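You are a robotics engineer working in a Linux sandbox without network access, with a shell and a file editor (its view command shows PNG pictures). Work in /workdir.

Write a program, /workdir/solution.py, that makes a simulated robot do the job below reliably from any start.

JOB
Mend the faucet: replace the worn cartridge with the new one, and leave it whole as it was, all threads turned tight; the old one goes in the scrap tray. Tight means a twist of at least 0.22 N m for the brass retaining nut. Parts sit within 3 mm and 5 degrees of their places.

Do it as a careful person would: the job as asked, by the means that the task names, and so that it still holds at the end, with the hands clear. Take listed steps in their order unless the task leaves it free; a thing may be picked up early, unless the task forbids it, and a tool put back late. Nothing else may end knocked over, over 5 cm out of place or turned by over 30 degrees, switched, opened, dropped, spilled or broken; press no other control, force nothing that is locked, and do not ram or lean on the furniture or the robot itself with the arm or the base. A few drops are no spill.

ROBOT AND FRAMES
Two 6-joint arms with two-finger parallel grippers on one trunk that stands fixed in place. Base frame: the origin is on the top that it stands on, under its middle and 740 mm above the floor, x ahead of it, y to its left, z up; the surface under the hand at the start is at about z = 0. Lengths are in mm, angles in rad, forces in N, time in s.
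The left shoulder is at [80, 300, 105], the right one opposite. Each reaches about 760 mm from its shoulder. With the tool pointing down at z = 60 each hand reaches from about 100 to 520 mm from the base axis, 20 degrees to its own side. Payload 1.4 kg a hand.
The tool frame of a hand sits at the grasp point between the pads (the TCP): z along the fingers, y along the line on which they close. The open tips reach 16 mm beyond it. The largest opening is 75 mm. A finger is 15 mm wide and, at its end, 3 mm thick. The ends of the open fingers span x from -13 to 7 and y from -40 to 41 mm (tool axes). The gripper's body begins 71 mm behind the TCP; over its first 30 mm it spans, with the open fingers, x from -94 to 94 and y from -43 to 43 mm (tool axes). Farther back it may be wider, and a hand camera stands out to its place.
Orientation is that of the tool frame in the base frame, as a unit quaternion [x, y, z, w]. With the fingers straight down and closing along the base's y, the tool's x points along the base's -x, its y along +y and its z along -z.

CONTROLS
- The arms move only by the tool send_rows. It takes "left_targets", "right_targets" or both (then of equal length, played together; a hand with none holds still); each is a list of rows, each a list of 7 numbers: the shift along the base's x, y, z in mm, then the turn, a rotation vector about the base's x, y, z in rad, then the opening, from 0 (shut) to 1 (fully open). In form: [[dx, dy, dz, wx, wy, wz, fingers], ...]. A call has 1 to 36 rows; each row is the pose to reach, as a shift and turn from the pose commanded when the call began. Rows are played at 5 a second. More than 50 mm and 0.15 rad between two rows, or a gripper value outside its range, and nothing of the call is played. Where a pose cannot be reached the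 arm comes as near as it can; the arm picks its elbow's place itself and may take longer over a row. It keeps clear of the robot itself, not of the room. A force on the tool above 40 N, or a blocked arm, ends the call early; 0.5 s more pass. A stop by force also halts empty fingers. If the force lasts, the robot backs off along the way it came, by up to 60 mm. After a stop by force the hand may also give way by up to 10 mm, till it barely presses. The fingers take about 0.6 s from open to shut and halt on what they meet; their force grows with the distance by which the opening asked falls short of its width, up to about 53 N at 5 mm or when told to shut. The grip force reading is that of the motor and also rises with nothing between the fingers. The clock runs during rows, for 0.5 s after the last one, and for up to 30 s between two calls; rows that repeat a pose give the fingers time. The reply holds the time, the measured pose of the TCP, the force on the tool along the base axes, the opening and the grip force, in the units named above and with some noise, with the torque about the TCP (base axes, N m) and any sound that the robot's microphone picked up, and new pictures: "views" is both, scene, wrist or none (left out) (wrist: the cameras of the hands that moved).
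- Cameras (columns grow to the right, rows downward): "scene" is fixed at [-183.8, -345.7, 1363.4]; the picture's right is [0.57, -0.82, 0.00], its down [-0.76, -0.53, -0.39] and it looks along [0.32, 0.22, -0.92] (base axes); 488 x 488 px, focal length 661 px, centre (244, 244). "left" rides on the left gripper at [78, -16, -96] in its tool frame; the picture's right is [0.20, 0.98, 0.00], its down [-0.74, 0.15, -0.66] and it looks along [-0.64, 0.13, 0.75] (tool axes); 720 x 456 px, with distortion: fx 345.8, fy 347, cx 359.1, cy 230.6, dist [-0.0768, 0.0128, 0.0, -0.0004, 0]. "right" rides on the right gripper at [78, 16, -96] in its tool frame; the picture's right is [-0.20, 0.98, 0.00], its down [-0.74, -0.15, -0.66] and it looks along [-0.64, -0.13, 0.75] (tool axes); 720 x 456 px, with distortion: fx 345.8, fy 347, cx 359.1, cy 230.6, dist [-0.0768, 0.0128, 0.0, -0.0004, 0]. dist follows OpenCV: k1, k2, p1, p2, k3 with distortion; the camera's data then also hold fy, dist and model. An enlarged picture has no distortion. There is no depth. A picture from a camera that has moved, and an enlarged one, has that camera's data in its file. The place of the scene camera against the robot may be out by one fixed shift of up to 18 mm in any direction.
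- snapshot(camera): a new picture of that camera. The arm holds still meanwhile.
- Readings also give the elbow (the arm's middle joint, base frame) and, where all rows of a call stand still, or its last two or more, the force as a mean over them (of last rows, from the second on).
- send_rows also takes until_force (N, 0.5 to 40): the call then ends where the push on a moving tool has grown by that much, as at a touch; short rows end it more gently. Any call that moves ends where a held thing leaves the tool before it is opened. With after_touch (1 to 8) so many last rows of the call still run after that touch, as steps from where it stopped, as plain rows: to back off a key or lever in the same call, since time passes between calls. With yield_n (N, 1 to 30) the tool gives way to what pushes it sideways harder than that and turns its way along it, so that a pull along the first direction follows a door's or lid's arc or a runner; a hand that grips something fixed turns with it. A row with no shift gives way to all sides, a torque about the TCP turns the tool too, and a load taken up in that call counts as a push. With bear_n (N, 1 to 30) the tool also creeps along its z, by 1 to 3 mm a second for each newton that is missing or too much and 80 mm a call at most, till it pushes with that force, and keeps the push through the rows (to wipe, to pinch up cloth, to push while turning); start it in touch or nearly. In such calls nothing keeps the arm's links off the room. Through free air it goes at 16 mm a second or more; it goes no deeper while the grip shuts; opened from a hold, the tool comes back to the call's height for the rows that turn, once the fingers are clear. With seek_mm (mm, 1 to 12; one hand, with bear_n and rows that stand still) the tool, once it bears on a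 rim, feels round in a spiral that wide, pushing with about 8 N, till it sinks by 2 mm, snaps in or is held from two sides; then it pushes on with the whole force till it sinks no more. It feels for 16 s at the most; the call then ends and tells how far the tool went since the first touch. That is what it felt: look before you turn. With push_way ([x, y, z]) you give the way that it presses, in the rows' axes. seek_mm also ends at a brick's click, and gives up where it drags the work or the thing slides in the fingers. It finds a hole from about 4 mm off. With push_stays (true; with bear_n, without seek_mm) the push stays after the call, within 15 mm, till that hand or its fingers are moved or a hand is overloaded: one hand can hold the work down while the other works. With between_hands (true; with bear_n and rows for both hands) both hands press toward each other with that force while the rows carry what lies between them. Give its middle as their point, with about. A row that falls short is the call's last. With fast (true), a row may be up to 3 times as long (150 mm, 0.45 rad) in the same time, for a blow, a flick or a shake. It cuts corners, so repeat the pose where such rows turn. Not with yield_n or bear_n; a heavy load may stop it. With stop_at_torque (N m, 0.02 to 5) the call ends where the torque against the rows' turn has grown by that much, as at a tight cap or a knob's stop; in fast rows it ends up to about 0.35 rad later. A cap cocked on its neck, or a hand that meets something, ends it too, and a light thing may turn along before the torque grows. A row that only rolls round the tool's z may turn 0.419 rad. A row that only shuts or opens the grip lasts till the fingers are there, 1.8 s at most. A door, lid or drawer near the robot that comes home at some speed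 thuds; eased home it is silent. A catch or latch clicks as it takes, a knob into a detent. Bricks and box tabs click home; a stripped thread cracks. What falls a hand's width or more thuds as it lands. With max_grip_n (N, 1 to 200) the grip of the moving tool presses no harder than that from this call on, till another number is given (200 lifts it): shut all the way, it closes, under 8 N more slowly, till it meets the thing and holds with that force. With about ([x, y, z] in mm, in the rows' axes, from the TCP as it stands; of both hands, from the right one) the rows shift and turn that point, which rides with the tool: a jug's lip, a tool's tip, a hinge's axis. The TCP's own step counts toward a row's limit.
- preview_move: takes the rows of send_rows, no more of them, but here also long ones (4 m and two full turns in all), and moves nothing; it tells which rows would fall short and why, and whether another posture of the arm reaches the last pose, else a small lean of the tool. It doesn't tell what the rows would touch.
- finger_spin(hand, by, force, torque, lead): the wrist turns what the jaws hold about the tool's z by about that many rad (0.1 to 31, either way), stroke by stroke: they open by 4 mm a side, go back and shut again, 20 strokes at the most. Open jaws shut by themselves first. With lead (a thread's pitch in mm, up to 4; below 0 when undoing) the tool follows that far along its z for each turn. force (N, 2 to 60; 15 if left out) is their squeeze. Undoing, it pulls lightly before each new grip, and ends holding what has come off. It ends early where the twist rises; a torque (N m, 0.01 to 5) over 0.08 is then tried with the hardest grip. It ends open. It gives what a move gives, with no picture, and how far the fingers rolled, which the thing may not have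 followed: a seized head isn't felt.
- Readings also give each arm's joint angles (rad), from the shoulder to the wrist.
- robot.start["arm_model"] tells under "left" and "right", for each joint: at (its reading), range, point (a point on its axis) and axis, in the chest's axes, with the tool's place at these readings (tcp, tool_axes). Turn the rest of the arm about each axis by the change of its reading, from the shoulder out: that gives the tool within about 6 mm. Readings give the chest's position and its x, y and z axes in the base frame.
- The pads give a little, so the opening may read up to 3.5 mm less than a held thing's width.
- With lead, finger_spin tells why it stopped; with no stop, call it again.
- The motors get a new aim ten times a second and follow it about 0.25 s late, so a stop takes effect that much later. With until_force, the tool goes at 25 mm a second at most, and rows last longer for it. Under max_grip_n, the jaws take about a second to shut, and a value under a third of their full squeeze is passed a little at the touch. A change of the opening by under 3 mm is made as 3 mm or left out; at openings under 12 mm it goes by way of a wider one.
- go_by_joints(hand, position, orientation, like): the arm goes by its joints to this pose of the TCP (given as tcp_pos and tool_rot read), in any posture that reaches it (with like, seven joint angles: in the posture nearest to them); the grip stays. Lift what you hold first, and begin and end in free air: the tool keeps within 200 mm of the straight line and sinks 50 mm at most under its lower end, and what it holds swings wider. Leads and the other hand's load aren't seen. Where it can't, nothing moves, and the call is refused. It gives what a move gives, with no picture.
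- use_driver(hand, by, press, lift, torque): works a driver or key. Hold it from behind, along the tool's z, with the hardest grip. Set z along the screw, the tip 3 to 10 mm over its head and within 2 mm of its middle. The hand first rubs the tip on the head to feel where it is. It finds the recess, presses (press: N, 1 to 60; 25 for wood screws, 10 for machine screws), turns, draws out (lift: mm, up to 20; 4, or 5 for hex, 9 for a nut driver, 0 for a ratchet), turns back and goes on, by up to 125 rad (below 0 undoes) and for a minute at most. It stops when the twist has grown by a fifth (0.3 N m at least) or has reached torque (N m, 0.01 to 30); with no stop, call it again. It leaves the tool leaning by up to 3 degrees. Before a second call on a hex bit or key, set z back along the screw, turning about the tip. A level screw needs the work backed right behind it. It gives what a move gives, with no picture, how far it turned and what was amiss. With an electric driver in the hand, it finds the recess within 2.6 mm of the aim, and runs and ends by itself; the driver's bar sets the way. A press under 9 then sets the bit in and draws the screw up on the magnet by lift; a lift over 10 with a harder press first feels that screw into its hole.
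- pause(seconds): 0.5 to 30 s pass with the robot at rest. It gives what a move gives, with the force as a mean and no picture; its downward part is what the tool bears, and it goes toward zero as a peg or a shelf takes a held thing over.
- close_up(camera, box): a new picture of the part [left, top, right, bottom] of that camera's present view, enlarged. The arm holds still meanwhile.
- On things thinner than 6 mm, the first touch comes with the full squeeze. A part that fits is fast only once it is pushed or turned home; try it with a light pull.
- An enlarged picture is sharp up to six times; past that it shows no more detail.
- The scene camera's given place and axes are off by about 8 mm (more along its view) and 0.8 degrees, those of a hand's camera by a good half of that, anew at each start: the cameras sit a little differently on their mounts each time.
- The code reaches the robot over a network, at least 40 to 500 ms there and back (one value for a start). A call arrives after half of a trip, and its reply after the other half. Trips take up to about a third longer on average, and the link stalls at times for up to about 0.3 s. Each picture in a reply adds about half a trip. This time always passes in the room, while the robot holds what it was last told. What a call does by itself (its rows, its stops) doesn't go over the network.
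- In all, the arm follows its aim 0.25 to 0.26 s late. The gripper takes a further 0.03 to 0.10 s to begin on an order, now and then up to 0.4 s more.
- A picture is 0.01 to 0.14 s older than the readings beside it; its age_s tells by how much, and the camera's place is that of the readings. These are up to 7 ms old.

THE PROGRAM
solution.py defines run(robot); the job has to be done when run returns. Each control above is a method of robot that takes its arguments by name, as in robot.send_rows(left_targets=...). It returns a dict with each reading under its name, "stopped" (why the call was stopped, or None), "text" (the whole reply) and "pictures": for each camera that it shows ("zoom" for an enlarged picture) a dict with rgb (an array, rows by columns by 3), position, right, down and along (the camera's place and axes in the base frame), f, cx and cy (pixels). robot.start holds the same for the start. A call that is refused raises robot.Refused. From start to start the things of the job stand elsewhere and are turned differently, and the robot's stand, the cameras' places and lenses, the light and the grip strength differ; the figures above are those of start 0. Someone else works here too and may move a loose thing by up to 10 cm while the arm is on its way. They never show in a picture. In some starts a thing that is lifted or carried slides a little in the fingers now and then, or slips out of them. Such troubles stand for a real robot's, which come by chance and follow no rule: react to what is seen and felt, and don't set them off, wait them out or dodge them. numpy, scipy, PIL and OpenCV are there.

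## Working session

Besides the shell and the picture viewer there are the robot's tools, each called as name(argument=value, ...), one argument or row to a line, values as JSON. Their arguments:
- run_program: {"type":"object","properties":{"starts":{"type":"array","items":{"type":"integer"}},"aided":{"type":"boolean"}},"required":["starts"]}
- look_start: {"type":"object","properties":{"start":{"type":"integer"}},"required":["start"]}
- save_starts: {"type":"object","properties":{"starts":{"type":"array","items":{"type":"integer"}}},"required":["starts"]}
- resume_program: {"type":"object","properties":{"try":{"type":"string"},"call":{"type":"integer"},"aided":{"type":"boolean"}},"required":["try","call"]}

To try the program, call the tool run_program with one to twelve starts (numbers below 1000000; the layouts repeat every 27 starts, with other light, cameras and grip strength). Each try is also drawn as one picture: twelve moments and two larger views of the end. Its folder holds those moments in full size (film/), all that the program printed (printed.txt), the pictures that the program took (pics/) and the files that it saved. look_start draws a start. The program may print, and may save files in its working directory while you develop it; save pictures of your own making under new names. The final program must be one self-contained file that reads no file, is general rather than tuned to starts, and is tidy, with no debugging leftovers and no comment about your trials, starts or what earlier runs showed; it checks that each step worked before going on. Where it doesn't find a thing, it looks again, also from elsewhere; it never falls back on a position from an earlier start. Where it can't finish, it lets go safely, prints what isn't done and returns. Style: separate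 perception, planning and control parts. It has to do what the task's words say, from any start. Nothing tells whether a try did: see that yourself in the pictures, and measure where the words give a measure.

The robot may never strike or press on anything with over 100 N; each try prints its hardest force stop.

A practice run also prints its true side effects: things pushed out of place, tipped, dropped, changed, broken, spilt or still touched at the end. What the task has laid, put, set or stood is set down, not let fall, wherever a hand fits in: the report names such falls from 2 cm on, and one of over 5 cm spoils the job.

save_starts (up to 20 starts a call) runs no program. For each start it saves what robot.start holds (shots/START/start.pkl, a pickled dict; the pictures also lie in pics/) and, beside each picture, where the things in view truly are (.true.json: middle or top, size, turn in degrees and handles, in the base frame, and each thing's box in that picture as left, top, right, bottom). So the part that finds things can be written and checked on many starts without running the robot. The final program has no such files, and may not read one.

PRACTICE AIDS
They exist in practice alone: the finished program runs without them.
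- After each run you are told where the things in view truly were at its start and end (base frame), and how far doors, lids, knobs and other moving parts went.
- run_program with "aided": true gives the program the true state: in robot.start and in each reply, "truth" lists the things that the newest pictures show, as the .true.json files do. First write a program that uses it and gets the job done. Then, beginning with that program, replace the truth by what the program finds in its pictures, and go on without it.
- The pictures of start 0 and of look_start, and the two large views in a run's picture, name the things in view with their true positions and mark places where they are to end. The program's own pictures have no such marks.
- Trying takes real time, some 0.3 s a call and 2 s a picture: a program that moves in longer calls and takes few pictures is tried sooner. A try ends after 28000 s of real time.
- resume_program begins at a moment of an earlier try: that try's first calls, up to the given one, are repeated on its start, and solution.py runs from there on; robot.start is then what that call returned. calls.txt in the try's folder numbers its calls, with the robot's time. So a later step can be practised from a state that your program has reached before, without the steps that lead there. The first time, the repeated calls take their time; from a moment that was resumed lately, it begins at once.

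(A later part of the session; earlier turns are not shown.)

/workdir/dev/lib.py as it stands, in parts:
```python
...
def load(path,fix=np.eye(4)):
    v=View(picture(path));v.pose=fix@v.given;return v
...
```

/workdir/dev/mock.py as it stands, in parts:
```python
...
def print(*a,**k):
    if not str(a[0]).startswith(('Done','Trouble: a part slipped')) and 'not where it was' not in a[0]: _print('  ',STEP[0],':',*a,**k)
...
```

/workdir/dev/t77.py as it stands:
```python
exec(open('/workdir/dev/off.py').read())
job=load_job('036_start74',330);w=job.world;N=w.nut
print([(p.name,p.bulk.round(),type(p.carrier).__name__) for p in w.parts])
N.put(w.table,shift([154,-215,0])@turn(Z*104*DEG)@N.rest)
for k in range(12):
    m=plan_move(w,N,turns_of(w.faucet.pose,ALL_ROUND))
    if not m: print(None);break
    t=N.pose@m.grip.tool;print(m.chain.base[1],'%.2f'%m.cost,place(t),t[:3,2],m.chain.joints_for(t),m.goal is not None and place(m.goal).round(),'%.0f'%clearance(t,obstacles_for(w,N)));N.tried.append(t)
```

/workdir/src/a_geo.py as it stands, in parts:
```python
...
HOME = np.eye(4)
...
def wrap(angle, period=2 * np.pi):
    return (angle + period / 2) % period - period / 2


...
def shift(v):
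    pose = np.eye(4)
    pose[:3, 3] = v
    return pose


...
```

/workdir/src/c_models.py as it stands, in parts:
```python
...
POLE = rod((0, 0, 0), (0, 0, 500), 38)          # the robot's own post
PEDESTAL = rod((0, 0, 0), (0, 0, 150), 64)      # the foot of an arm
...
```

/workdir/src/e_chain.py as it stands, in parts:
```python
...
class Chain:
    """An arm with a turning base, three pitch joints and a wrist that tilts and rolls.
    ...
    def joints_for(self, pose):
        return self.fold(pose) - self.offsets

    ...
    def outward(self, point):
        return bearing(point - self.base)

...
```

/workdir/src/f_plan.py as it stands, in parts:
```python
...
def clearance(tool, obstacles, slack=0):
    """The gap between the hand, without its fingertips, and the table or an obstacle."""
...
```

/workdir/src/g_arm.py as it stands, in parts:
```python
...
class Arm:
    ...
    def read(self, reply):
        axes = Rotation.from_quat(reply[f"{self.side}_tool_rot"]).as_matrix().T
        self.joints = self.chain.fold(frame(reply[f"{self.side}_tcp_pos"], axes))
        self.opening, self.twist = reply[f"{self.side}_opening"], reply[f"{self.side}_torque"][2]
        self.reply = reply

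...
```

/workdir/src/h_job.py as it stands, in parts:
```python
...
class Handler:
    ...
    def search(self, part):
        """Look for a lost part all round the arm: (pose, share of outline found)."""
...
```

```bash
cd /workdir; cat > dev/t82.py <<'EOF'
exec(open('/workdir/dev/lib.py').read())
import re, collections
out,model=pickle.load(open('/workdir/runs/039_start0/x4.pkl','rb'))
ch={s:Chain(model[s],shift([0,0,105])) for s in ('left','right')}
obs=[([PEDESTAL],shift(ch['right'].base)),([PEDESTAL],shift(ch['left'].base)),([POLE],HOME)]
tab=collections.defaultdict(dict)
for side,p,f,l,poses,t in out:
    c=ch[side];rel=round(np.degrees(wrap(f-c.outward(p))))
    if t=='no way': s='  nw  '
    else:
        m=re.search(r'fall short: row ([\d, ]+) \(row (\d+): (.*?);',t)
        g=min(clearance(T,obs) for T in poses[:-1]); g0=min(clearance(T,obs) for T in poses[-4:-1])
        z=poses[max(int(m[2])-6,0)][2,3] if m else 0
        s=('X' if m and 'body' in m[3] and z>20 else 'j' if m and z>20 else ' ')+'%2.0f/%2.0f'%(min(g,99),min(g0,99))
    tab[side[0],tuple(p[:2].round()),round(np.linalg.norm(p-ch['right'].base)),round(np.degrees(l))][rel]=s
for k,v in tab.items():
    if k[0]=='r' : print('%s (%4d,%4d) r%3d l%3d'%(k[0],*k[1],k[2],k[3]),' '.join('%7s'%v.get(r,'') for r in range(-110,111,20)))
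for k,v in tab.items():
    if k[0]=='l' : print('%s (%4d,%4d) r%3d l%3d'%(k[0],*k[1],k[2],k[3]),v)
EOF
python3 dev/t82.py; python3 dev/t77.py
```

```text
r ( 129,-235) r 95 l-28    nw      nw      nw   X-21/-21  -21/-21 X-20/-20 X-20/-20 X-21/-21 X-21/-21    nw                  
r ( 129,-235) r 95 l-14    nw      nw      nw   X-30/-30  -30/-30 X-30/-30 X-30/-30 X-30/-30 X-30/-30    nw      nw          
r ( 129,-235) r 95 l  0    nw      nw   X-19/-19 X-29/-29  -47/-47 X-47/-47 X-47/-47 X-47/-47 X-30/-30 X-19/-19    nw      nw  
r ( 129,-235) r 95 l 14    nw      nw      nw   X-29/-29 X-51/-51 X-70/-70 X-70/-70 X-51/-51 X-29/-29    nw      nw      nw  
r ( 144,-222) r115 l-28    nw    X 1/ 1    3/ 3   -5/-5   -5/-5   -0/-0   -0/-0  X-5/-5  X-5/-5  X 3/ 3                
r ( 144,-222) r115 l-14  X-5/-5  X-2/-2  X 3/ 3  -15/-15  -29/-29 X-30/-30 X-30/-30 X-29/-29 X-15/-15  X 3/ 3  X-2/-2  X-5/-5
r ( 144,-222) r115 l  0  X-7/-7  X-3/-3  X 1/ 1  -17/-17  -45/-45 X-47/-47 X-47/-47 X-45/-45 X-18/-18  X 1/ 1  X-3/-3  j-7/-7
r ( 144,-222) r115 l 14    nw    X-2/-2  X-5/-5 X-12/-12 X-48/-48 X-70/-70 X-70/-70 X-48/-48 X-12/-12  X-5/-5  X-2/-2    nw  
r ( 155,-211) r130 l-28  X 6/ 6   13/15   18/18   10/10   10/10   15/15   15/15   10/10   10/10  X18/18  X14/16        
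r ( 155,-211) r130 l-14  X 8/ 8  X13/13   17/17   -2/-2  -14/-14  -16/-16 X-16/-16 X-14/-14   -2/-2  X17/17  X13/13  j 8/ 8
r ( 155,-211) r130 l  0  X 5/ 5  X12/12   16/16   -6/-6  -32/-32 X-44/-44 X-44/-44 X-32/-32  X-6/-6  X16/16  X12/12  j 5/ 5
r ( 155,-211) r130 l 14  X 4/ 4  X13/13  X10/10   -4/-4  -40/-40 X-66/-66 X-66/-66 X-40/-40  X-4/-4  X10/10  X13/13  j 4/ 4
r ( 170,-198) r150 l-28   22/26   35/35   35/35   30/30   30/30   34/34   34/34   30/30   30/30   35/35  X35/35        
r ( 170,-198) r150 l-14   25/25   33/33   35/35   17/17    6/ 6    4/ 4    4/ 4    6/ 6   17/17   35/35   33/33  j25/25
r ( 170,-198) r150 l  0   23/23   32/32   35/35   10/10  -14/-14  -24/-24 X-24/-24 X-14/-14   10/10   35/35   32/32  j23/23
r ( 170,-198) r150 l 14   23/23   33/33   30/30    9/ 9  -26/-26 X-46/-46 X-46/-46 X-26/-26    9/ 9   30/30   33/33  j23/23
r ( 188,-181) r175 l-28   35/35   35/35   35/35   35/35   35/35   35/35   35/35   35/35   35/35   35/35   35/35  j35/35
r ( 188,-181) r175 l-14   47/47   53/53   53/53   41/41   31/31   29/29   29/29   31/31   41/41   53/53   53/53  j47/47
r ( 188,-181) r175 l  0   46/46   57/57   60/60   32/32   10/10    1/ 1    1/ 1   10/10   32/32   60/60   57/57  j46/46
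r ( 188,-181) r175 l 14   48/48   56/58   55/55   28/28   -5/-5 X-21/-21 X-21/-21   -5/-5   28/28   55/55   56/58  j48/48
r ( 151,-328) r 95 l-28    nw      nw      nw   X-21/-21  -21/-21 X-20/-20 X-20/-20 X-21/-21 X-21/-21    nw      nw      nw  
r ( 151,-328) r 95 l-14    nw      nw      nw   X-30/-30  -30/-30 X-30/-30 X-30/-30 X-30/-30 X-30/-30    nw      nw      nw  
r ( 151,-328) r 95 l  0    nw      nw   X-19/-19 X-30/-30  -47/-47 X-47/-47 X-47/-47 X-47/-47 X-30/-30 X-19/-19    nw      nw  
r ( 151,-328) r 95 l 14    nw      nw      nw   X-29/-29 X-51/-51 X-70/-70 X-70/-70 X-51/-51 X-29/-29    nw      nw      nw  
r ( 170,-334) r115 l-28    nw    X 1/ 1    3/ 3   -5/-5   -5/-5   -0/-0   -0/-0   -5/-5   -5/-5    3/ 3  X 1/ 1    nw  
r ( 170,-334) r115 l-14  X-5/-5  X-2/-2  X 3/ 3  -15/-15  -29/-29 X-30/-30 X-30/-30 X-29/-29  -15/-15  X 3/ 3  X-2/-2  X-5/-5
r ( 170,-334) r115 l  0  X-7/-7  X-3/-3  X 1/ 1  -18/-18  -45/-45 X-47/-47 X-47/-47 X-45/-45  -17/-17  X 1/ 1  X-3/-3  X-7/-7
r ( 170,-334) r115 l 14    nw    X-2/-2  X-5/-5 X-12/-12 X-48/-48 X-70/-70 X-70/-70 X-48/-48 X-12/-12  X-5/-5  X-2/-2    nw  
r ( 184,-338) r130 l-28  X 6/ 6   13/15   18/18   10/10   10/10   15/15   15/15   10/10   10/10   18/18   13/15  X 6/ 6
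r ( 184,-338) r130 l-14  X 8/ 8   13/13   17/17   -2/-2  -14/-14  -16/-16 X-16/-16 X-14/-14   -2/-2   17/17   13/13  X 8/ 8
r ( 184,-338) r130 l  0  X 5/ 5  X12/12   16/16   -6/-6  -32/-32 X-44/-44 X-44/-44 X-32/-32   -6/-6   16/16  X12/12  X 5/ 5
r ( 184,-338) r130 l 14  X 4/ 4  X13/13  X10/10   -4/-4  -40/-40 X-66/-66 X-66/-66 X-40/-40   -4/-4  X10/10  X13/13  X 4/ 4
r ( 203,-344) r150 l-28  X22/26   35/35   35/35   30/30   30/30   34/34   34/34   30/30   30/30   35/35   35/35   22/26
r ( 203,-344) r150 l-14  X25/25   33/33   35/35   17/17    6/ 6    4/ 4    4/ 4    6/ 6   17/17   35/35   33/33   25/25
r ( 203,-344) r150 l  0   23/23   32/32   35/35   10/10  -14/-14  -24/-24 X-24/-24 X-14/-14   10/10   35/35   32/32   23/23
r ( 203,-344) r150 l 14   23/23   33/33   30/30    9/ 9  -26/-26 X-46/-46 X-46/-46 X-26/-26    9/ 9   30/30   33/33   23/23
r ( 227,-352) r175 l-28   35/35   35/35   35/35   35/35   35/35   35/35   35/35   35/35   35/35   35/35   35/35   35/35
r ( 227,-352) r175 l-14   47/47   53/53   53/53   41/41   31/31   29/29   29/29   31/31   41/41   53/53   53/53   47/47
r ( 227,-352) r175 l  0   46/46   57/57   60/60   32/32   10/10    1/ 1    1/ 1   10/10   32/32   60/60   57/57   46/46
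r ( 227,-352) r175 l 14   48/48   56/58   55/55   28/28   -5/-5 X-21/-21 X-21/-21   -5/-5   28/28   55/55   56/58   48/48
r ( 100,-100) r204 l-14   21/21   24/24   38/38   53/53   49/49   39/39   16/16                                        
r ( 100,-100) r204 l  0   -6/-6    8/ 8   34/34   52/52   38/38   30/30   22/22  X 7/ 7    8/ 8                        
r ( 100,-100) r204 l 28                                   12/12   -8/-8  X-8/-8   12/12   51/51   50/50  j45/45        
r ( 130, -70) r240 l-14   28/28   26/27   30/30   42/42   53/53   53/53   43/47   24/24  X 5/ 6                        
r ( 130, -70) r240 l  0    0/ 0    0/ 0   11/11   36/36   59/59   56/56   44/46   29/29   14/14   13/13  j12/12  j17/17
r ( 130, -70) r240 l 28         X-37/-37   -3/-3   33/33   46/46   28/28   28/28   46/46   51/51   52/52  j52/52        
r ( 150, -40) r275 l-14   30/35   29/37   29/35   38/39   53/53   53/53   53/53   41/48   25/28  X 7/ 7                
r ( 150, -40) r275 l  0    6/12    6/ 9    8/ 8   23/23   49/49   63/65   64/64   44/48   33/35   19/19  j22/22  j18/18
r ( 150, -40) r275 l 28         X-30/-30 X-25/-25   11/11   45/45   52/52   52/52   52/52   52/52   52/52  j52/52        
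r ( 130,   0) r308 l-14    7/13    3/ 9   -1/11    8/11   22/22   39/40   34/40   23/36  X 5/13                        
r ( 130,   0) r308 l  0  -15/-3  -22/-17  -22/-17   -9/-9   15/15   38/43   36/38   27/35   11/15  X-5/ 3  j-6/-6  j-7/-4
r ( 130,   0) r308 l 28         X-57/-49 X-56/-56 X-21/-21   12/12   32/32   40/40   33/33   32/32   31/33  j38/39        
r (  90,-140) r163 l-14  X35/36  X44/45   47/47   30/30   19/19   17/17   17/17                                        
r (  90,-140) r163 l  0  X25/25  X45/45   48/48   21/21   -2/-2  -11/-11 X-11/-11   -2/-2                                
r (  90,-140) r163 l 28                                         X-49/-49 X-49/-49 X-22/-22  X17/17  j39/39  j36/47        
r (  60,-120) r180 l-14   23/23   40/40   46/46   40/40   20/20  X 4/ 4                                                
r (  60,-120) r180 l  0   14/14   42/42   43/43   37/37   15/15                                                        
r (  60,-120) r180 l 28                                                          X-8/-8   32/32  j38/38  j36/36        
r ( 110,-160) r149 l-14  X23/23  X31/31   34/34   16/16    5/ 5    3/ 3    3/ 3    4/ 4                                
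r ( 110,-160) r149 l  0  X22/22  X31/31   34/34    9/ 9  -15/-15  -25/-25 X-25/-25 X-15/-15  X 9/ 9  X34/34  j31/31        
r ( 110,-160) r149 l 28          X29/34  X25/25    5/ 5  -31/-31 X-63/-63 X-63/-63 X-31/-31  X 5/ 5  X25/25  j29/34        
r (  40,-100) r201 l-14    8/ 8   25/25   16/16  X12/12 X-14/-14                                                        
r (  40,-100) r201 l  0    9/ 9   18/18   16/16                                                                        
r (  40,-100) r201 l 28                                                                   11/11  j 9/ 9  j12/12        
l ( 161,-257) r110 l 28 {0: 'j-11/-11'}
l ( 177,-251) r127 l 28 {0: 'j 7/ 7'}
l ( 207,-238) r160 l 28 {0: ' 41/41'}
l ( 244,-222) r200 l 28 {0: ' 52/52'}
l ( 140,-225) r110 l 28 {-45: 'X-5/-5', 0: 'j-15/-15', 45: 'j-10/-10'}
l ( 153,-213) r127 l 28 {-45: ' 10/10', 0: 'j 2/ 2', 45: 'j 6/ 6'}
l ( 177,-191) r160 l 28 {-45: ' 41/41', 0: ' 35/35', 45: ' 37/37'}
l ( 206,-164) r200 l  0 {-90: 'j38/38', 90: ' 31/31'}
l ( 206,-164) r200 l 28 {-45: ' 52/52', 0: ' 52/52', 45: ' 52/52'}
l ( 100,-197) r110 l 28 {-45: 'j-10/-10', 0: 'j-12/-12'}
l ( 106,-182) r127 l 28 {-45: '  7/ 7', 0: 'j 5/ 5'}
l ( 106,-182) r127 l  0 {90: 'X11/11'}
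l ( 118,-151) r160 l 28 {-90: 'j35/35', -45: ' 41/41', 0: ' 29/29', 45: '  5/ 8'}
l ( 118,-151) r160 l  0 {-45: 'j-4/-4', 45: ' 12/36', 90: ' 35/35'}
l ( 132,-114) r200 l  0 {-90: 'j44/57', -45: ' 37/37', 0: ' 33/41', 45: '  4/28', 90: ' 31/58'}
l ( 132,-114) r200 l 28 {-90: 'j52/52', -45: ' 52/52', 0: ' 32/32', 45: ' -12/-12', 90: ' 10/52'}
[('lever', array([ 192., -503.,   16.]), 'Table'), ('dome', array([ 214., -267.,   16.]), 'Table'), ('nut', array([ 308., -204.,    5.]), 'Table'), ('worn cartridge', array([325., 283.,  34.]), 'Table'), ('new cartridge', array([234., -93., 108.]), 'Faucet')]
-299.9 0.43 [ 154.48 -215.5    28.99] [-0.05  0.05 -1.  ] [ 1.   -0.56  2.6   1.08  1.48 -1.43] [235. -93.   0.] 9
-299.9 0.45 [ 153.52 -214.5    28.99] [ 0.05 -0.05 -1.  ] [ 0.51 -0.55  2.6   1.07  1.62  1.23] [235. -93.   0.] 9
300.1 0.74 [ 150.53 -211.4    30.24] [ 0.35 -0.36 -0.87] [1.43 0.74 1.21 0.79 1.85 0.61] [235. -93.   0.] 11
-299.9 1.43 [ 154.48 -215.5    28.99] [-0.05  0.05 -1.  ] [ 1.   -0.56  2.6   1.08  1.48 -1.43] [235. -93.   0.] 9
-299.9 1.45 [ 153.52 -214.5    28.99] [ 0.05 -0.05 -1.  ] [ 0.51 -0.55  2.6   1.07  1.62  1.23] [235. -93.   0.] 9
300.1 1.74 [ 150.53 -211.4    30.24] [ 0.35 -0.36 -0.87] [1.43 0.74 1.21 0.79 1.85 0.61] [235. -93.   0.] 11
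-299.9 0.22 [ 154. -215.   17.] [-0.  0. -1.] [ 1.02 -0.42  2.59  0.96  1.55 -0.91] [ 240. -424.  -94.] 10
-299.9 0.28 [ 154. -215.   17.] [ 0. -0. -1.] [ 0.52 -0.4   2.59  0.96  1.55  0.69] [ 224. -384.  -94.] 1
300.1 0.68 [ 152.76 -210.37   15.78] [ 0.12 -0.46 -0.88] [1.38 0.71 1.32 0.64 1.59 0.11] [372. 124. -94.] 5
-299.9 0.90 [ 156.4  -219.15   15.78] [-0.24  0.42 -0.88] [ 0.39 -0.52  2.65  1.1   1.06 -1.82] [ 372. -188.  -94.] 6
-299.9 1.03 [ 149.37 -213.76   15.78] [ 0.46 -0.12 -0.88] [ 1.12 -0.69  2.72  1.    2.04  1.26] [ 372. -188.  -94.] -2
-299.9 1.22 [ 154. -215.   17.] [-0.  0. -1.] [ 1.02 -0.42  2.59  0.96  1.55 -0.91] [ 240. -424.  -94.] 10
```

```bash
cd /workdir; cat > dev/t83.py <<'EOF'
exec(open('/workdir/dev/lib.py').read())
import re, collections
out,model=pickle.load(open('/workdir/runs/039_start0/x4.pkl','rb'))
ch={s:Chain(model[s],shift([0,0,105])) for s in ('left','right')}
print(model['right']['range'], ch['right'].limits)
n=0
for side,p,f,l,poses,t in out:
    c=ch[side]
    m=re.search(r'fall short: row ([\d, ]+) \(row (\d+): (.*?);',t)
    if m and 'body' not in m[3]:
        n+=1
        if n%2: print(side,p.round(),round(np.degrees(wrap(f-c.outward(p)))),round(np.degrees(l)),t[28:170],c.joints_for(poses[0]))
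EOF
python3 dev/t83.py; grep -h "out of reach" runs/0[3]*_start*/log.txt | cut -c1-260 | head -20
```

```text
[[-2.58309, 3.01942], [-1.53589, 2.05949], [0.0, 0.0], [0.03491, 3.05433], [-1.53589, 1.53589], [0.03491, 3.10669], [-2.05949, 2.05949]] [[-1.55  1.55]
 [-1.54  2.06]
 [ 0.5   3.05]
 [-1.54  1.54]
 [ 0.03  3.11]
 [-2.06  2.06]]
right [ 144. -222.    0.] 110 0  row 9, 10, 11, 12, 13, 14, 15, 16 (row 9: joint 4 at its end (1 is at the shoulder); short by 14.0 mm and 3.281 rad; no clear posture reaches [ 1.17 -1.09  2.1   1.51  1.58 -1.51]
right [ 155. -211.    0.] 110 0  row 8, 9, 10, 11, 12, 13, 14, 15, 16 (row 8: joint 4 at its end (1 is at the shoulder); short by 16.0 mm and 3.683 rad; no clear posture reac [ 1.1  -0.96  2.06  1.51  1.57 -1.57]
right [ 170. -198.    0.] 110 -14  row 8, 9, 10, 11, 12, 13, 14, 15, 16 (row 8: joint 4 at its end (1 is at the shoulder); short by 13.0 mm and 3.124 rad; no clear posture reac [ 1.32 -0.79  2.04  1.5   1.81 -1.34]
right [ 170. -198.    0.] 110 14  row 5 (row 5: joint 4 at its end (1 is at the shoulder); short by 36.0 mm and 4.067 rad; another posture of the arm reaches the last pose) [ 0.77 -0.86  2.04  1.51  1.34 -1.91]
right [ 188. -181.    0.] 110 -14  row 8, 9, 10, 11, 12, 13, 14, 15, 16 (row 8: joint 4 at its end (1 is at the shoulder); short by 10.0 mm and 2.478 rad; no clear posture reac [ 1.24 -0.61  1.97  1.5   1.81 -1.43]
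right [ 188. -181.    0.] 110 14  row 5, 6, 7, 8, 9, 10, 11, 12, 13, 14, 15, 16 (row 5: joint 4 at its end (1 is at the shoulder); short by 38.0 mm and 3.875 rad; another post [ 0.76 -0.69  1.96  1.5   1.34 -1.91]
left [ 177. -251.    0.] 0 28 row 14, 15, 16 (row 14: the arm would meet the other arm; short by 4.0 mm and 0.0 rad; no clear posture reaches the last pose from here; it do [1.36 0.76 0.55 1.05 1.57 0.  ]
left [ 140. -225.    0.] 45 28 row 5, 6, 7, 8, 9, 10, 11, 12, 13, 14, 15, 16 (row 5: the arm would meet the other arm; short by 29.0 mm and 0.035 rad; no clear posture reach [1.47 0.73 0.55 1.24 1.93 0.78]
left [ 153. -213.    0.] 45 28 row 5, 6, 7, 8, 9, 10, 13, 14, 15, 16 (row 5: the arm would meet the other arm; short by 15.0 mm and 0.017 rad; no clear posture reaches the l [1.45 0.73 0.54 1.29 1.93 0.78]
left [ 100. -197.    0.] -45 28 row 7, 13, 14, 15, 16 (row 7: the arm would meet the other arm; short by 10.0 mm and 0.035 rad; no clear posture reaches the last pose from he [ 1.43  0.71  0.55  1.37  1.21 -0.78]
left [ 106. -182.    0.] 0 28 row 5, 6, 11, 12, 13, 14, 15, 16 (row 5: the arm would meet the other arm; short by 4.0 mm and 0.017 rad; no clear posture reaches the last po [1.48 0.69 0.56 1.37 1.57 0.  ]
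left [ 118. -151.    0.] -45 0 row 10, 11, 12, 13, 14, 15, 16 (row 10: the arm would meet the other arm; short by 29.0 mm and 0.07 rad; no clear posture reaches the last pos [ 1.51  0.64  0.62  1.5   1.57 -0.72]
left [ 132. -114.    0.] -90 28 row 5 (row 5: joint 4 at its end (1 is at the shoulder); short by 110.0 mm and 3.84 rad; another posture of the arm reaches the last pose) [ 1.3   0.4   1.    1.51  1.08 -1.68]
right [130. -70.   0.] 90 0  row 5, 6, 7, 8, 9, 10, 11, 12, 13, 14, 15, 16 (row 5: joint 4 at its end (1 is at the shoulder); short by 66.0 mm and 4.136 rad; another post [ 1.46 -0.22  1.67  1.5   1.57 -1.39]
right [130. -70.   0.] 110 0  row 5, 6, 7, 8, 9, 10, 11, 12, 13, 14, 15, 16 (row 5: joint 4 at its end (1 is at the shoulder); short by 66.0 mm and 3.91 rad; another postu [ 1.46 -0.29  1.73  1.5   1.57 -1.74]
right [150. -40.   0.] 90 28  row 5, 6, 7, 8, 9, 10, 11, 12, 13, 14, 15, 16 (row 5: joint 4 at its end (1 is at the shoulder); short by 64.0 mm and 3.56 rad; another postu [ 1.1  -0.13  1.6   1.5   1.09 -1.73]
right [130.   0.   0.] 90 0  row 5, 6, 7, 8, 9, 10, 11, 12, 13, 14, 15, 16 (row 5: joint 4 at its end (1 is at the shoulder); short by 90.0 mm and 4.276 rad; no clear pos [ 1.48  0.05  1.42  1.51  1.57 -1.43]
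right [130.   0.   0.] 110 0  row 5, 6, 7, 8, 9, 10, 11, 12, 13, 14, 15, 16 (row 5: joint 4 at its end (1 is at the shoulder); short by 89.0 mm and 4.049 rad; another post [ 1.48 -0.    1.49  1.51  1.57 -1.78]
right [  90. -140.    0.] 90 28  row 5, 15, 16 (row 5: joint 4 at its end (1 is at the shoulder); short by 50.0 mm and 3.84 rad; no clear posture reaches the last pose from h [ 1.15 -0.76  2.    1.51  1.1  -1.84]
right [  60. -120.    0.] 90 28  row 5 (row 5: joint 4 at its end (1 is at the shoulder); short by 57.0 mm and 3.665 rad; another posture of the arm reaches the last pose) [ 1.36 -0.64  1.94  1.5   1.09 -1.81]
right [ 110. -160.    0.] 90 28  row 5, 11, 12, 13, 14, 15, 16 (row 5: joint 4 at its end (1 is at the shoulder); short by 46.0 mm and 3.979 rad; no clear posture reaches the [ 0.97 -0.88  2.05  1.5   1.1  -1.86]
right [  40. -100.    0.] 90 28  row 5 (row 5: joint 4 at its end (1 is at the shoulder); short by 62.0 mm and 3.578 rad; another posture of the arm reaches the last pose) [ 1.48 -0.51  1.87  1.5   1.09 -1.79]
151 t=244 Trouble: a pose is out of reach.
63 t=122 Trouble: a pose is out of reach.
96 t=230 Trouble: the lever is out of reach.
96 t=230 Trouble: the lever is out of reach.
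96 t=230 Trouble: the lever is out of reach.
96 t=230 Trouble: the lever is out of reach.
96 t=230 Trouble: the lever is out of reach.
96 t=230 Trouble: the lever is out of reach.
96 t=230 Stopped: the lever is out of reach. Not done: take the lever off, take the dome off, unscrew the nut, take the worn cartridge out, put the new cartridge in, screw the nut on tight, put the dome on, put the lever on, see the worn cartridge in the tray.
260 t=545     ! send_rows right hand out of reach, approached as far as the arm can: row 15 (row 15: the arm would meet the robot's body; short by 16.0 mm and 0.0 rad)
260 t=545 Trouble: a pose is out of reach.
```

```bash
cd /workdir; sed -n 1,123p src/a_geo.py; sed -n 1,135p src/d_world.py; cat dev/sub.py
```

```text
"""Mend a faucet: swap its worn cartridge for the new one and put it together again.

The file has five parts: geometry, perception, planning, control and the job.
Poses are 4 x 4 matrices; lengths are in mm and angles in rad.
"""
import itertools
from contextlib import suppress

import cv2
import numpy as np
from scipy.spatial import ConvexHull
from scipy.spatial.transform import Rotation

# ============================================================================
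# Geometry
# ============================================================================

X, Y, Z = np.eye(3)
DEG = np.pi / 180
HOME = np.eye(4)
ALL_ROUND = np.arange(0, 360, 15) * DEG


def unit(v):
    v = np.asarray(v, float)
    return v / np.maximum(np.linalg.norm(v, axis=-1, keepdims=True), 1e-12)


def wrap(angle, period=2 * np.pi):
    return (angle + period / 2) % period - period / 2


def heading(angle):
    return np.array([np.cos(angle), np.sin(angle), 0.0])


def bearing(v):
    return np.arctan2(v[1], v[0])


def shift(v):
    pose = np.eye(4)
    pose[:3, 3] = v
    return pose


def frame(origin, axes):
    pose = shift(origin)
    pose[:3, :3] = Rotation.from_matrix(np.transpose(axes)).as_matrix()
    return pose


def turn(vector, about=(0, 0, 0)):
    """The turn by a rotation vector about a point."""
    pose = np.eye(4)
    pose[:3, :3] = cv2.Rodrigues(np.asarray(vector, float))[0]
    pose[:3, 3] = about - pose[:3, :3] @ np.asarray(about, float)
    return pose


def turn_between(a, b):
    """The rotation vector of the shortest turn from direction a to direction b."""
    axis = np.cross(unit(a), unit(b))
    return unit(axis) * np.arctan2(np.linalg.norm(axis), unit(a) @ unit(b))


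def rotation_vector(pose):
    return Rotation.from_matrix(pose[:3, :3]).as_rotvec()


def inverse(pose):
    return np.linalg.inv(pose)


def carry(pose, points):
    return np.asarray(points, float) @ pose[:3, :3].T + pose[:3, 3]


def place(pose):
    return pose[:3, 3]


def yaw_of(pose):
    return np.arctan2(pose[1, 0] - pose[0, 1], pose[0, 0] + pose[1, 1])


def tilt_of(pose):
    return np.arccos(np.clip(pose[2, 2], -1, 1))


def difference(a, b):
    """Shift and rotation vector, in base axes, that lead from pose b to pose a."""
    return np.r_[place(a) - place(b), rotation_vector(a @ inverse(b))]


def gaps_between(a, b):
    """The distance and the angle between two poses."""
    return np.linalg.norm(difference(a, b).reshape(2, 3), axis=1)


def are_alike(a, b):
    return np.all(gaps_between(a, b) < (25, 0.4))


def moved(pose, step):
    """The pose after a shift and a turn about its own origin, both in base axes."""
    return shift(step[:3]) @ turn(step[3:], place(pose)) @ pose


def blend(a, b, share):
    return moved(a, difference(b, a) * share)


def raised(pose, lift):
    return shift(Z * lift) @ pose


def turns_of(pose, angles):
    return [turn(Z * angle, place(pose)) @ pose for angle in angles]


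class Trouble(Exception):
    """A step did not work out."""


# ----------------------------------------------------------------------------
# Keeping track of where things are
# ----------------------------------------------------------------------------

class Part:
    """A part of the faucet, with what carries it: the faucet, the table, an arm, or None while it is lost.

    width    what the opening reads when the part is held
    tips     the height in its own frame that the fingertips stay above
    facings  the ways that a hand may face to hold it
    waist    the height and the width at which it is held when it has fallen over
    handles  other points by which it can be shifted, each with the most that it is wide there
    gates    the lifts above its seat at which it is lined up before it goes lower
    landing  the lift at which it comes to rest before it is pressed or turned home
    rest     how it stands on the table
    falls    the turns in degrees about x and y with which it may lie on a level top,
    props    and those with which it may lean on something
    period   the turn in degrees about its z axis after which it looks the same
    wobble   how far it may be turned about its own axes from where it is thought to be
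    tried    the poses of the hand that have failed to take it
    missed   the points at which it was thought to be but was not
    """

    facings, handles, period = ALL_ROUND, [], 0
    falls, props = [(0, 0), (0, 90), (0, 180)], [(0, y) for y in (23, 45, 68, 113, 135, 158)]

    def __init__(self, name, colour, carrier):
        self.name, self.colour, self.carrier, self.local = name, colour, carrier, HOME
        self.tried, self.missed = [], []

    @property
    def pose(self):
        return self.carrier.pose @ self.local if self.carrier else self.local

    @property
    def middle(self):
        return carry(self.pose, middle_of(self.solids))

    @property
    def bulk(self):
        return self.bulk_at(self.pose)

    def bulk_at(self, pose):
        """The middle of the part's thickest piece."""
        return carry(pose, self.solids[0].middle)

    @property
    def lift(self):
        return self.local[2, 3]

    def put(self, carrier, pose):
        self.carrier, self.local = carrier, inverse(carrier.pose) @ pose if carrier else pose

    def miss(self):
        self.missed.append(self.bulk)
        self.put(None, self.pose)

    def seat(self, faucet, lift=0.0, yaw=0.0):
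        self.carrier, self.local = faucet, raised(turn(Z * yaw), lift)

    def guesses(self, pose, spread):
        """The pose, and its turns about each axis that it may be well off about."""
        turns = [0.75 * sign * far * axis for far, axis in zip(spread[3:], HOME[:3, :3]) for sign in (1, -1)
                 if far > 0.09]
        return [pose] + [pose @ turn(vector, middle_of(self.solids)) for vector in turns]

    def swivels(self):
        """The poses that the part takes when it is turned where it lies."""
        period = 360 if np.sin(tilt_of(self.pose)) > 0.1 else self.period
        return [turn(Z * yaw * DEG, self.bulk) @ self.pose for yaw in range(10, period, 10)]

    def stances(self, point, x, y):
        """The poses all round with the part's bulk at this point, turned by so many degrees about y and x."""
        yaws = np.arange(0, 360 if y % 180 else max(self.period, 1), 15) * DEG
        return [pose @ shift(-self.solids[0].middle)
                for pose in turns_of(shift(point) @ turn(X * x * DEG) @ turn(Y * y * DEG), yaws)]


class Lever(Part):
    solids, width, tips, waist, gates, landing = LEVER, 34.6, 147, (150, 34.6), (19,), 2
    facings, handles = np.add.outer((-90, 90), np.arange(-30, 31, 10)).ravel() * DEG, [((0, -70, 162), 28)]
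    rest, period, wobble = turn(X * 11 * DEG, -18 * Y) @ shift(-144 * Z), 360, (0.05, 0.05, 0.15)
    falls = [(6, 0), (6, 90), (0, 180), (6, 270)]
    props = [*itertools.product((-25, 30), (0, 90, 180, 270)), *itertools.product([0], (40, 140, 220, 320))]


class Dome(Part):
    solids, width, tips, waist, gates, landing = DOME, 48.4, 118.5, (122, 48.4), (48, 22), 1.5
    rest, wobble = shift(-115 * Z), (0.02, 0.02, 0.002)


class Nut(Part):
    solids, width, tips, waist, gates, landing = NUT, 31.4, 124.5, (116, 36.8), (52, 29), 6
    facings = np.arange(30, 360, 60) * DEG
    rest, period, wobble = shift(-111 * Z), 60, (0.02, 0.02, 0.45)


class Cartridge(Part):
    solids, width, tips, waist, gates, landing = CARTRIDGE, 22.7, 124.5, (101, 32.6), (52, 35), 4
    rest, falls, wobble = shift(-77 * Z), Part.falls[:2], (0.2, 0.2, 0.002)


class Table:
    """The table top, with the grid cells that are not free. It carries whatever lies loose."""

    pose, taken = HOME, None


class Faucet:
    """The faucet's pose: `pose` as the last sight showed it, and `steady` from a Kalman filter
    that also learns the joint offsets of the arms from all sights of it."""

    TOP = shift(Z * 130)
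    NOISE = np.diag(np.square([1.5] * 3 + [0.008] * 3))

    def __init__(self, chains):
        self.chains, self.lost = chains, True
        self.pose = self.steady = self.covariance = None

    def restart(self, sight, seen):
        self.steady, self.lost = shift(place(seen) * (1, 1, 0)) @ turn(Z * yaw_of(seen)), False
        self.covariance = np.diag(np.square([0.03] * 6 * len(self.chains) + [40, 40, 0.1]))
        self.update(sight, seen)

    def update(self, sight, seen):
        chain, before = sight.camera.chain, sight.tool
        first = 6 * self.chains.index(chain)
        slope = np.zeros((6, len(self.covariance)))
        slope[:, first:first + 6] = -chain.jacobian(sight.joints, place(seen @ self.TOP))
        slope[[0, 1, 5], [-3, -2, -1]] = 1
        self.covariance[-3:, -3:] += np.diag(np.square([0.3, 0.3, 0.002]))
        gain = self.covariance @ slope.T @ inverse(slope @ self.covariance @ slope.T + self.NOISE)
        step = gain @ difference(seen @ self.TOP, self.steady @ self.TOP)
def sub(path, old, new):
    path='/workdir/src/'+path
    s=open(path).read(); assert s.count(old)==1,(path,old,s.count(old)); open(path,'w').write(s.replace(old,new))
```

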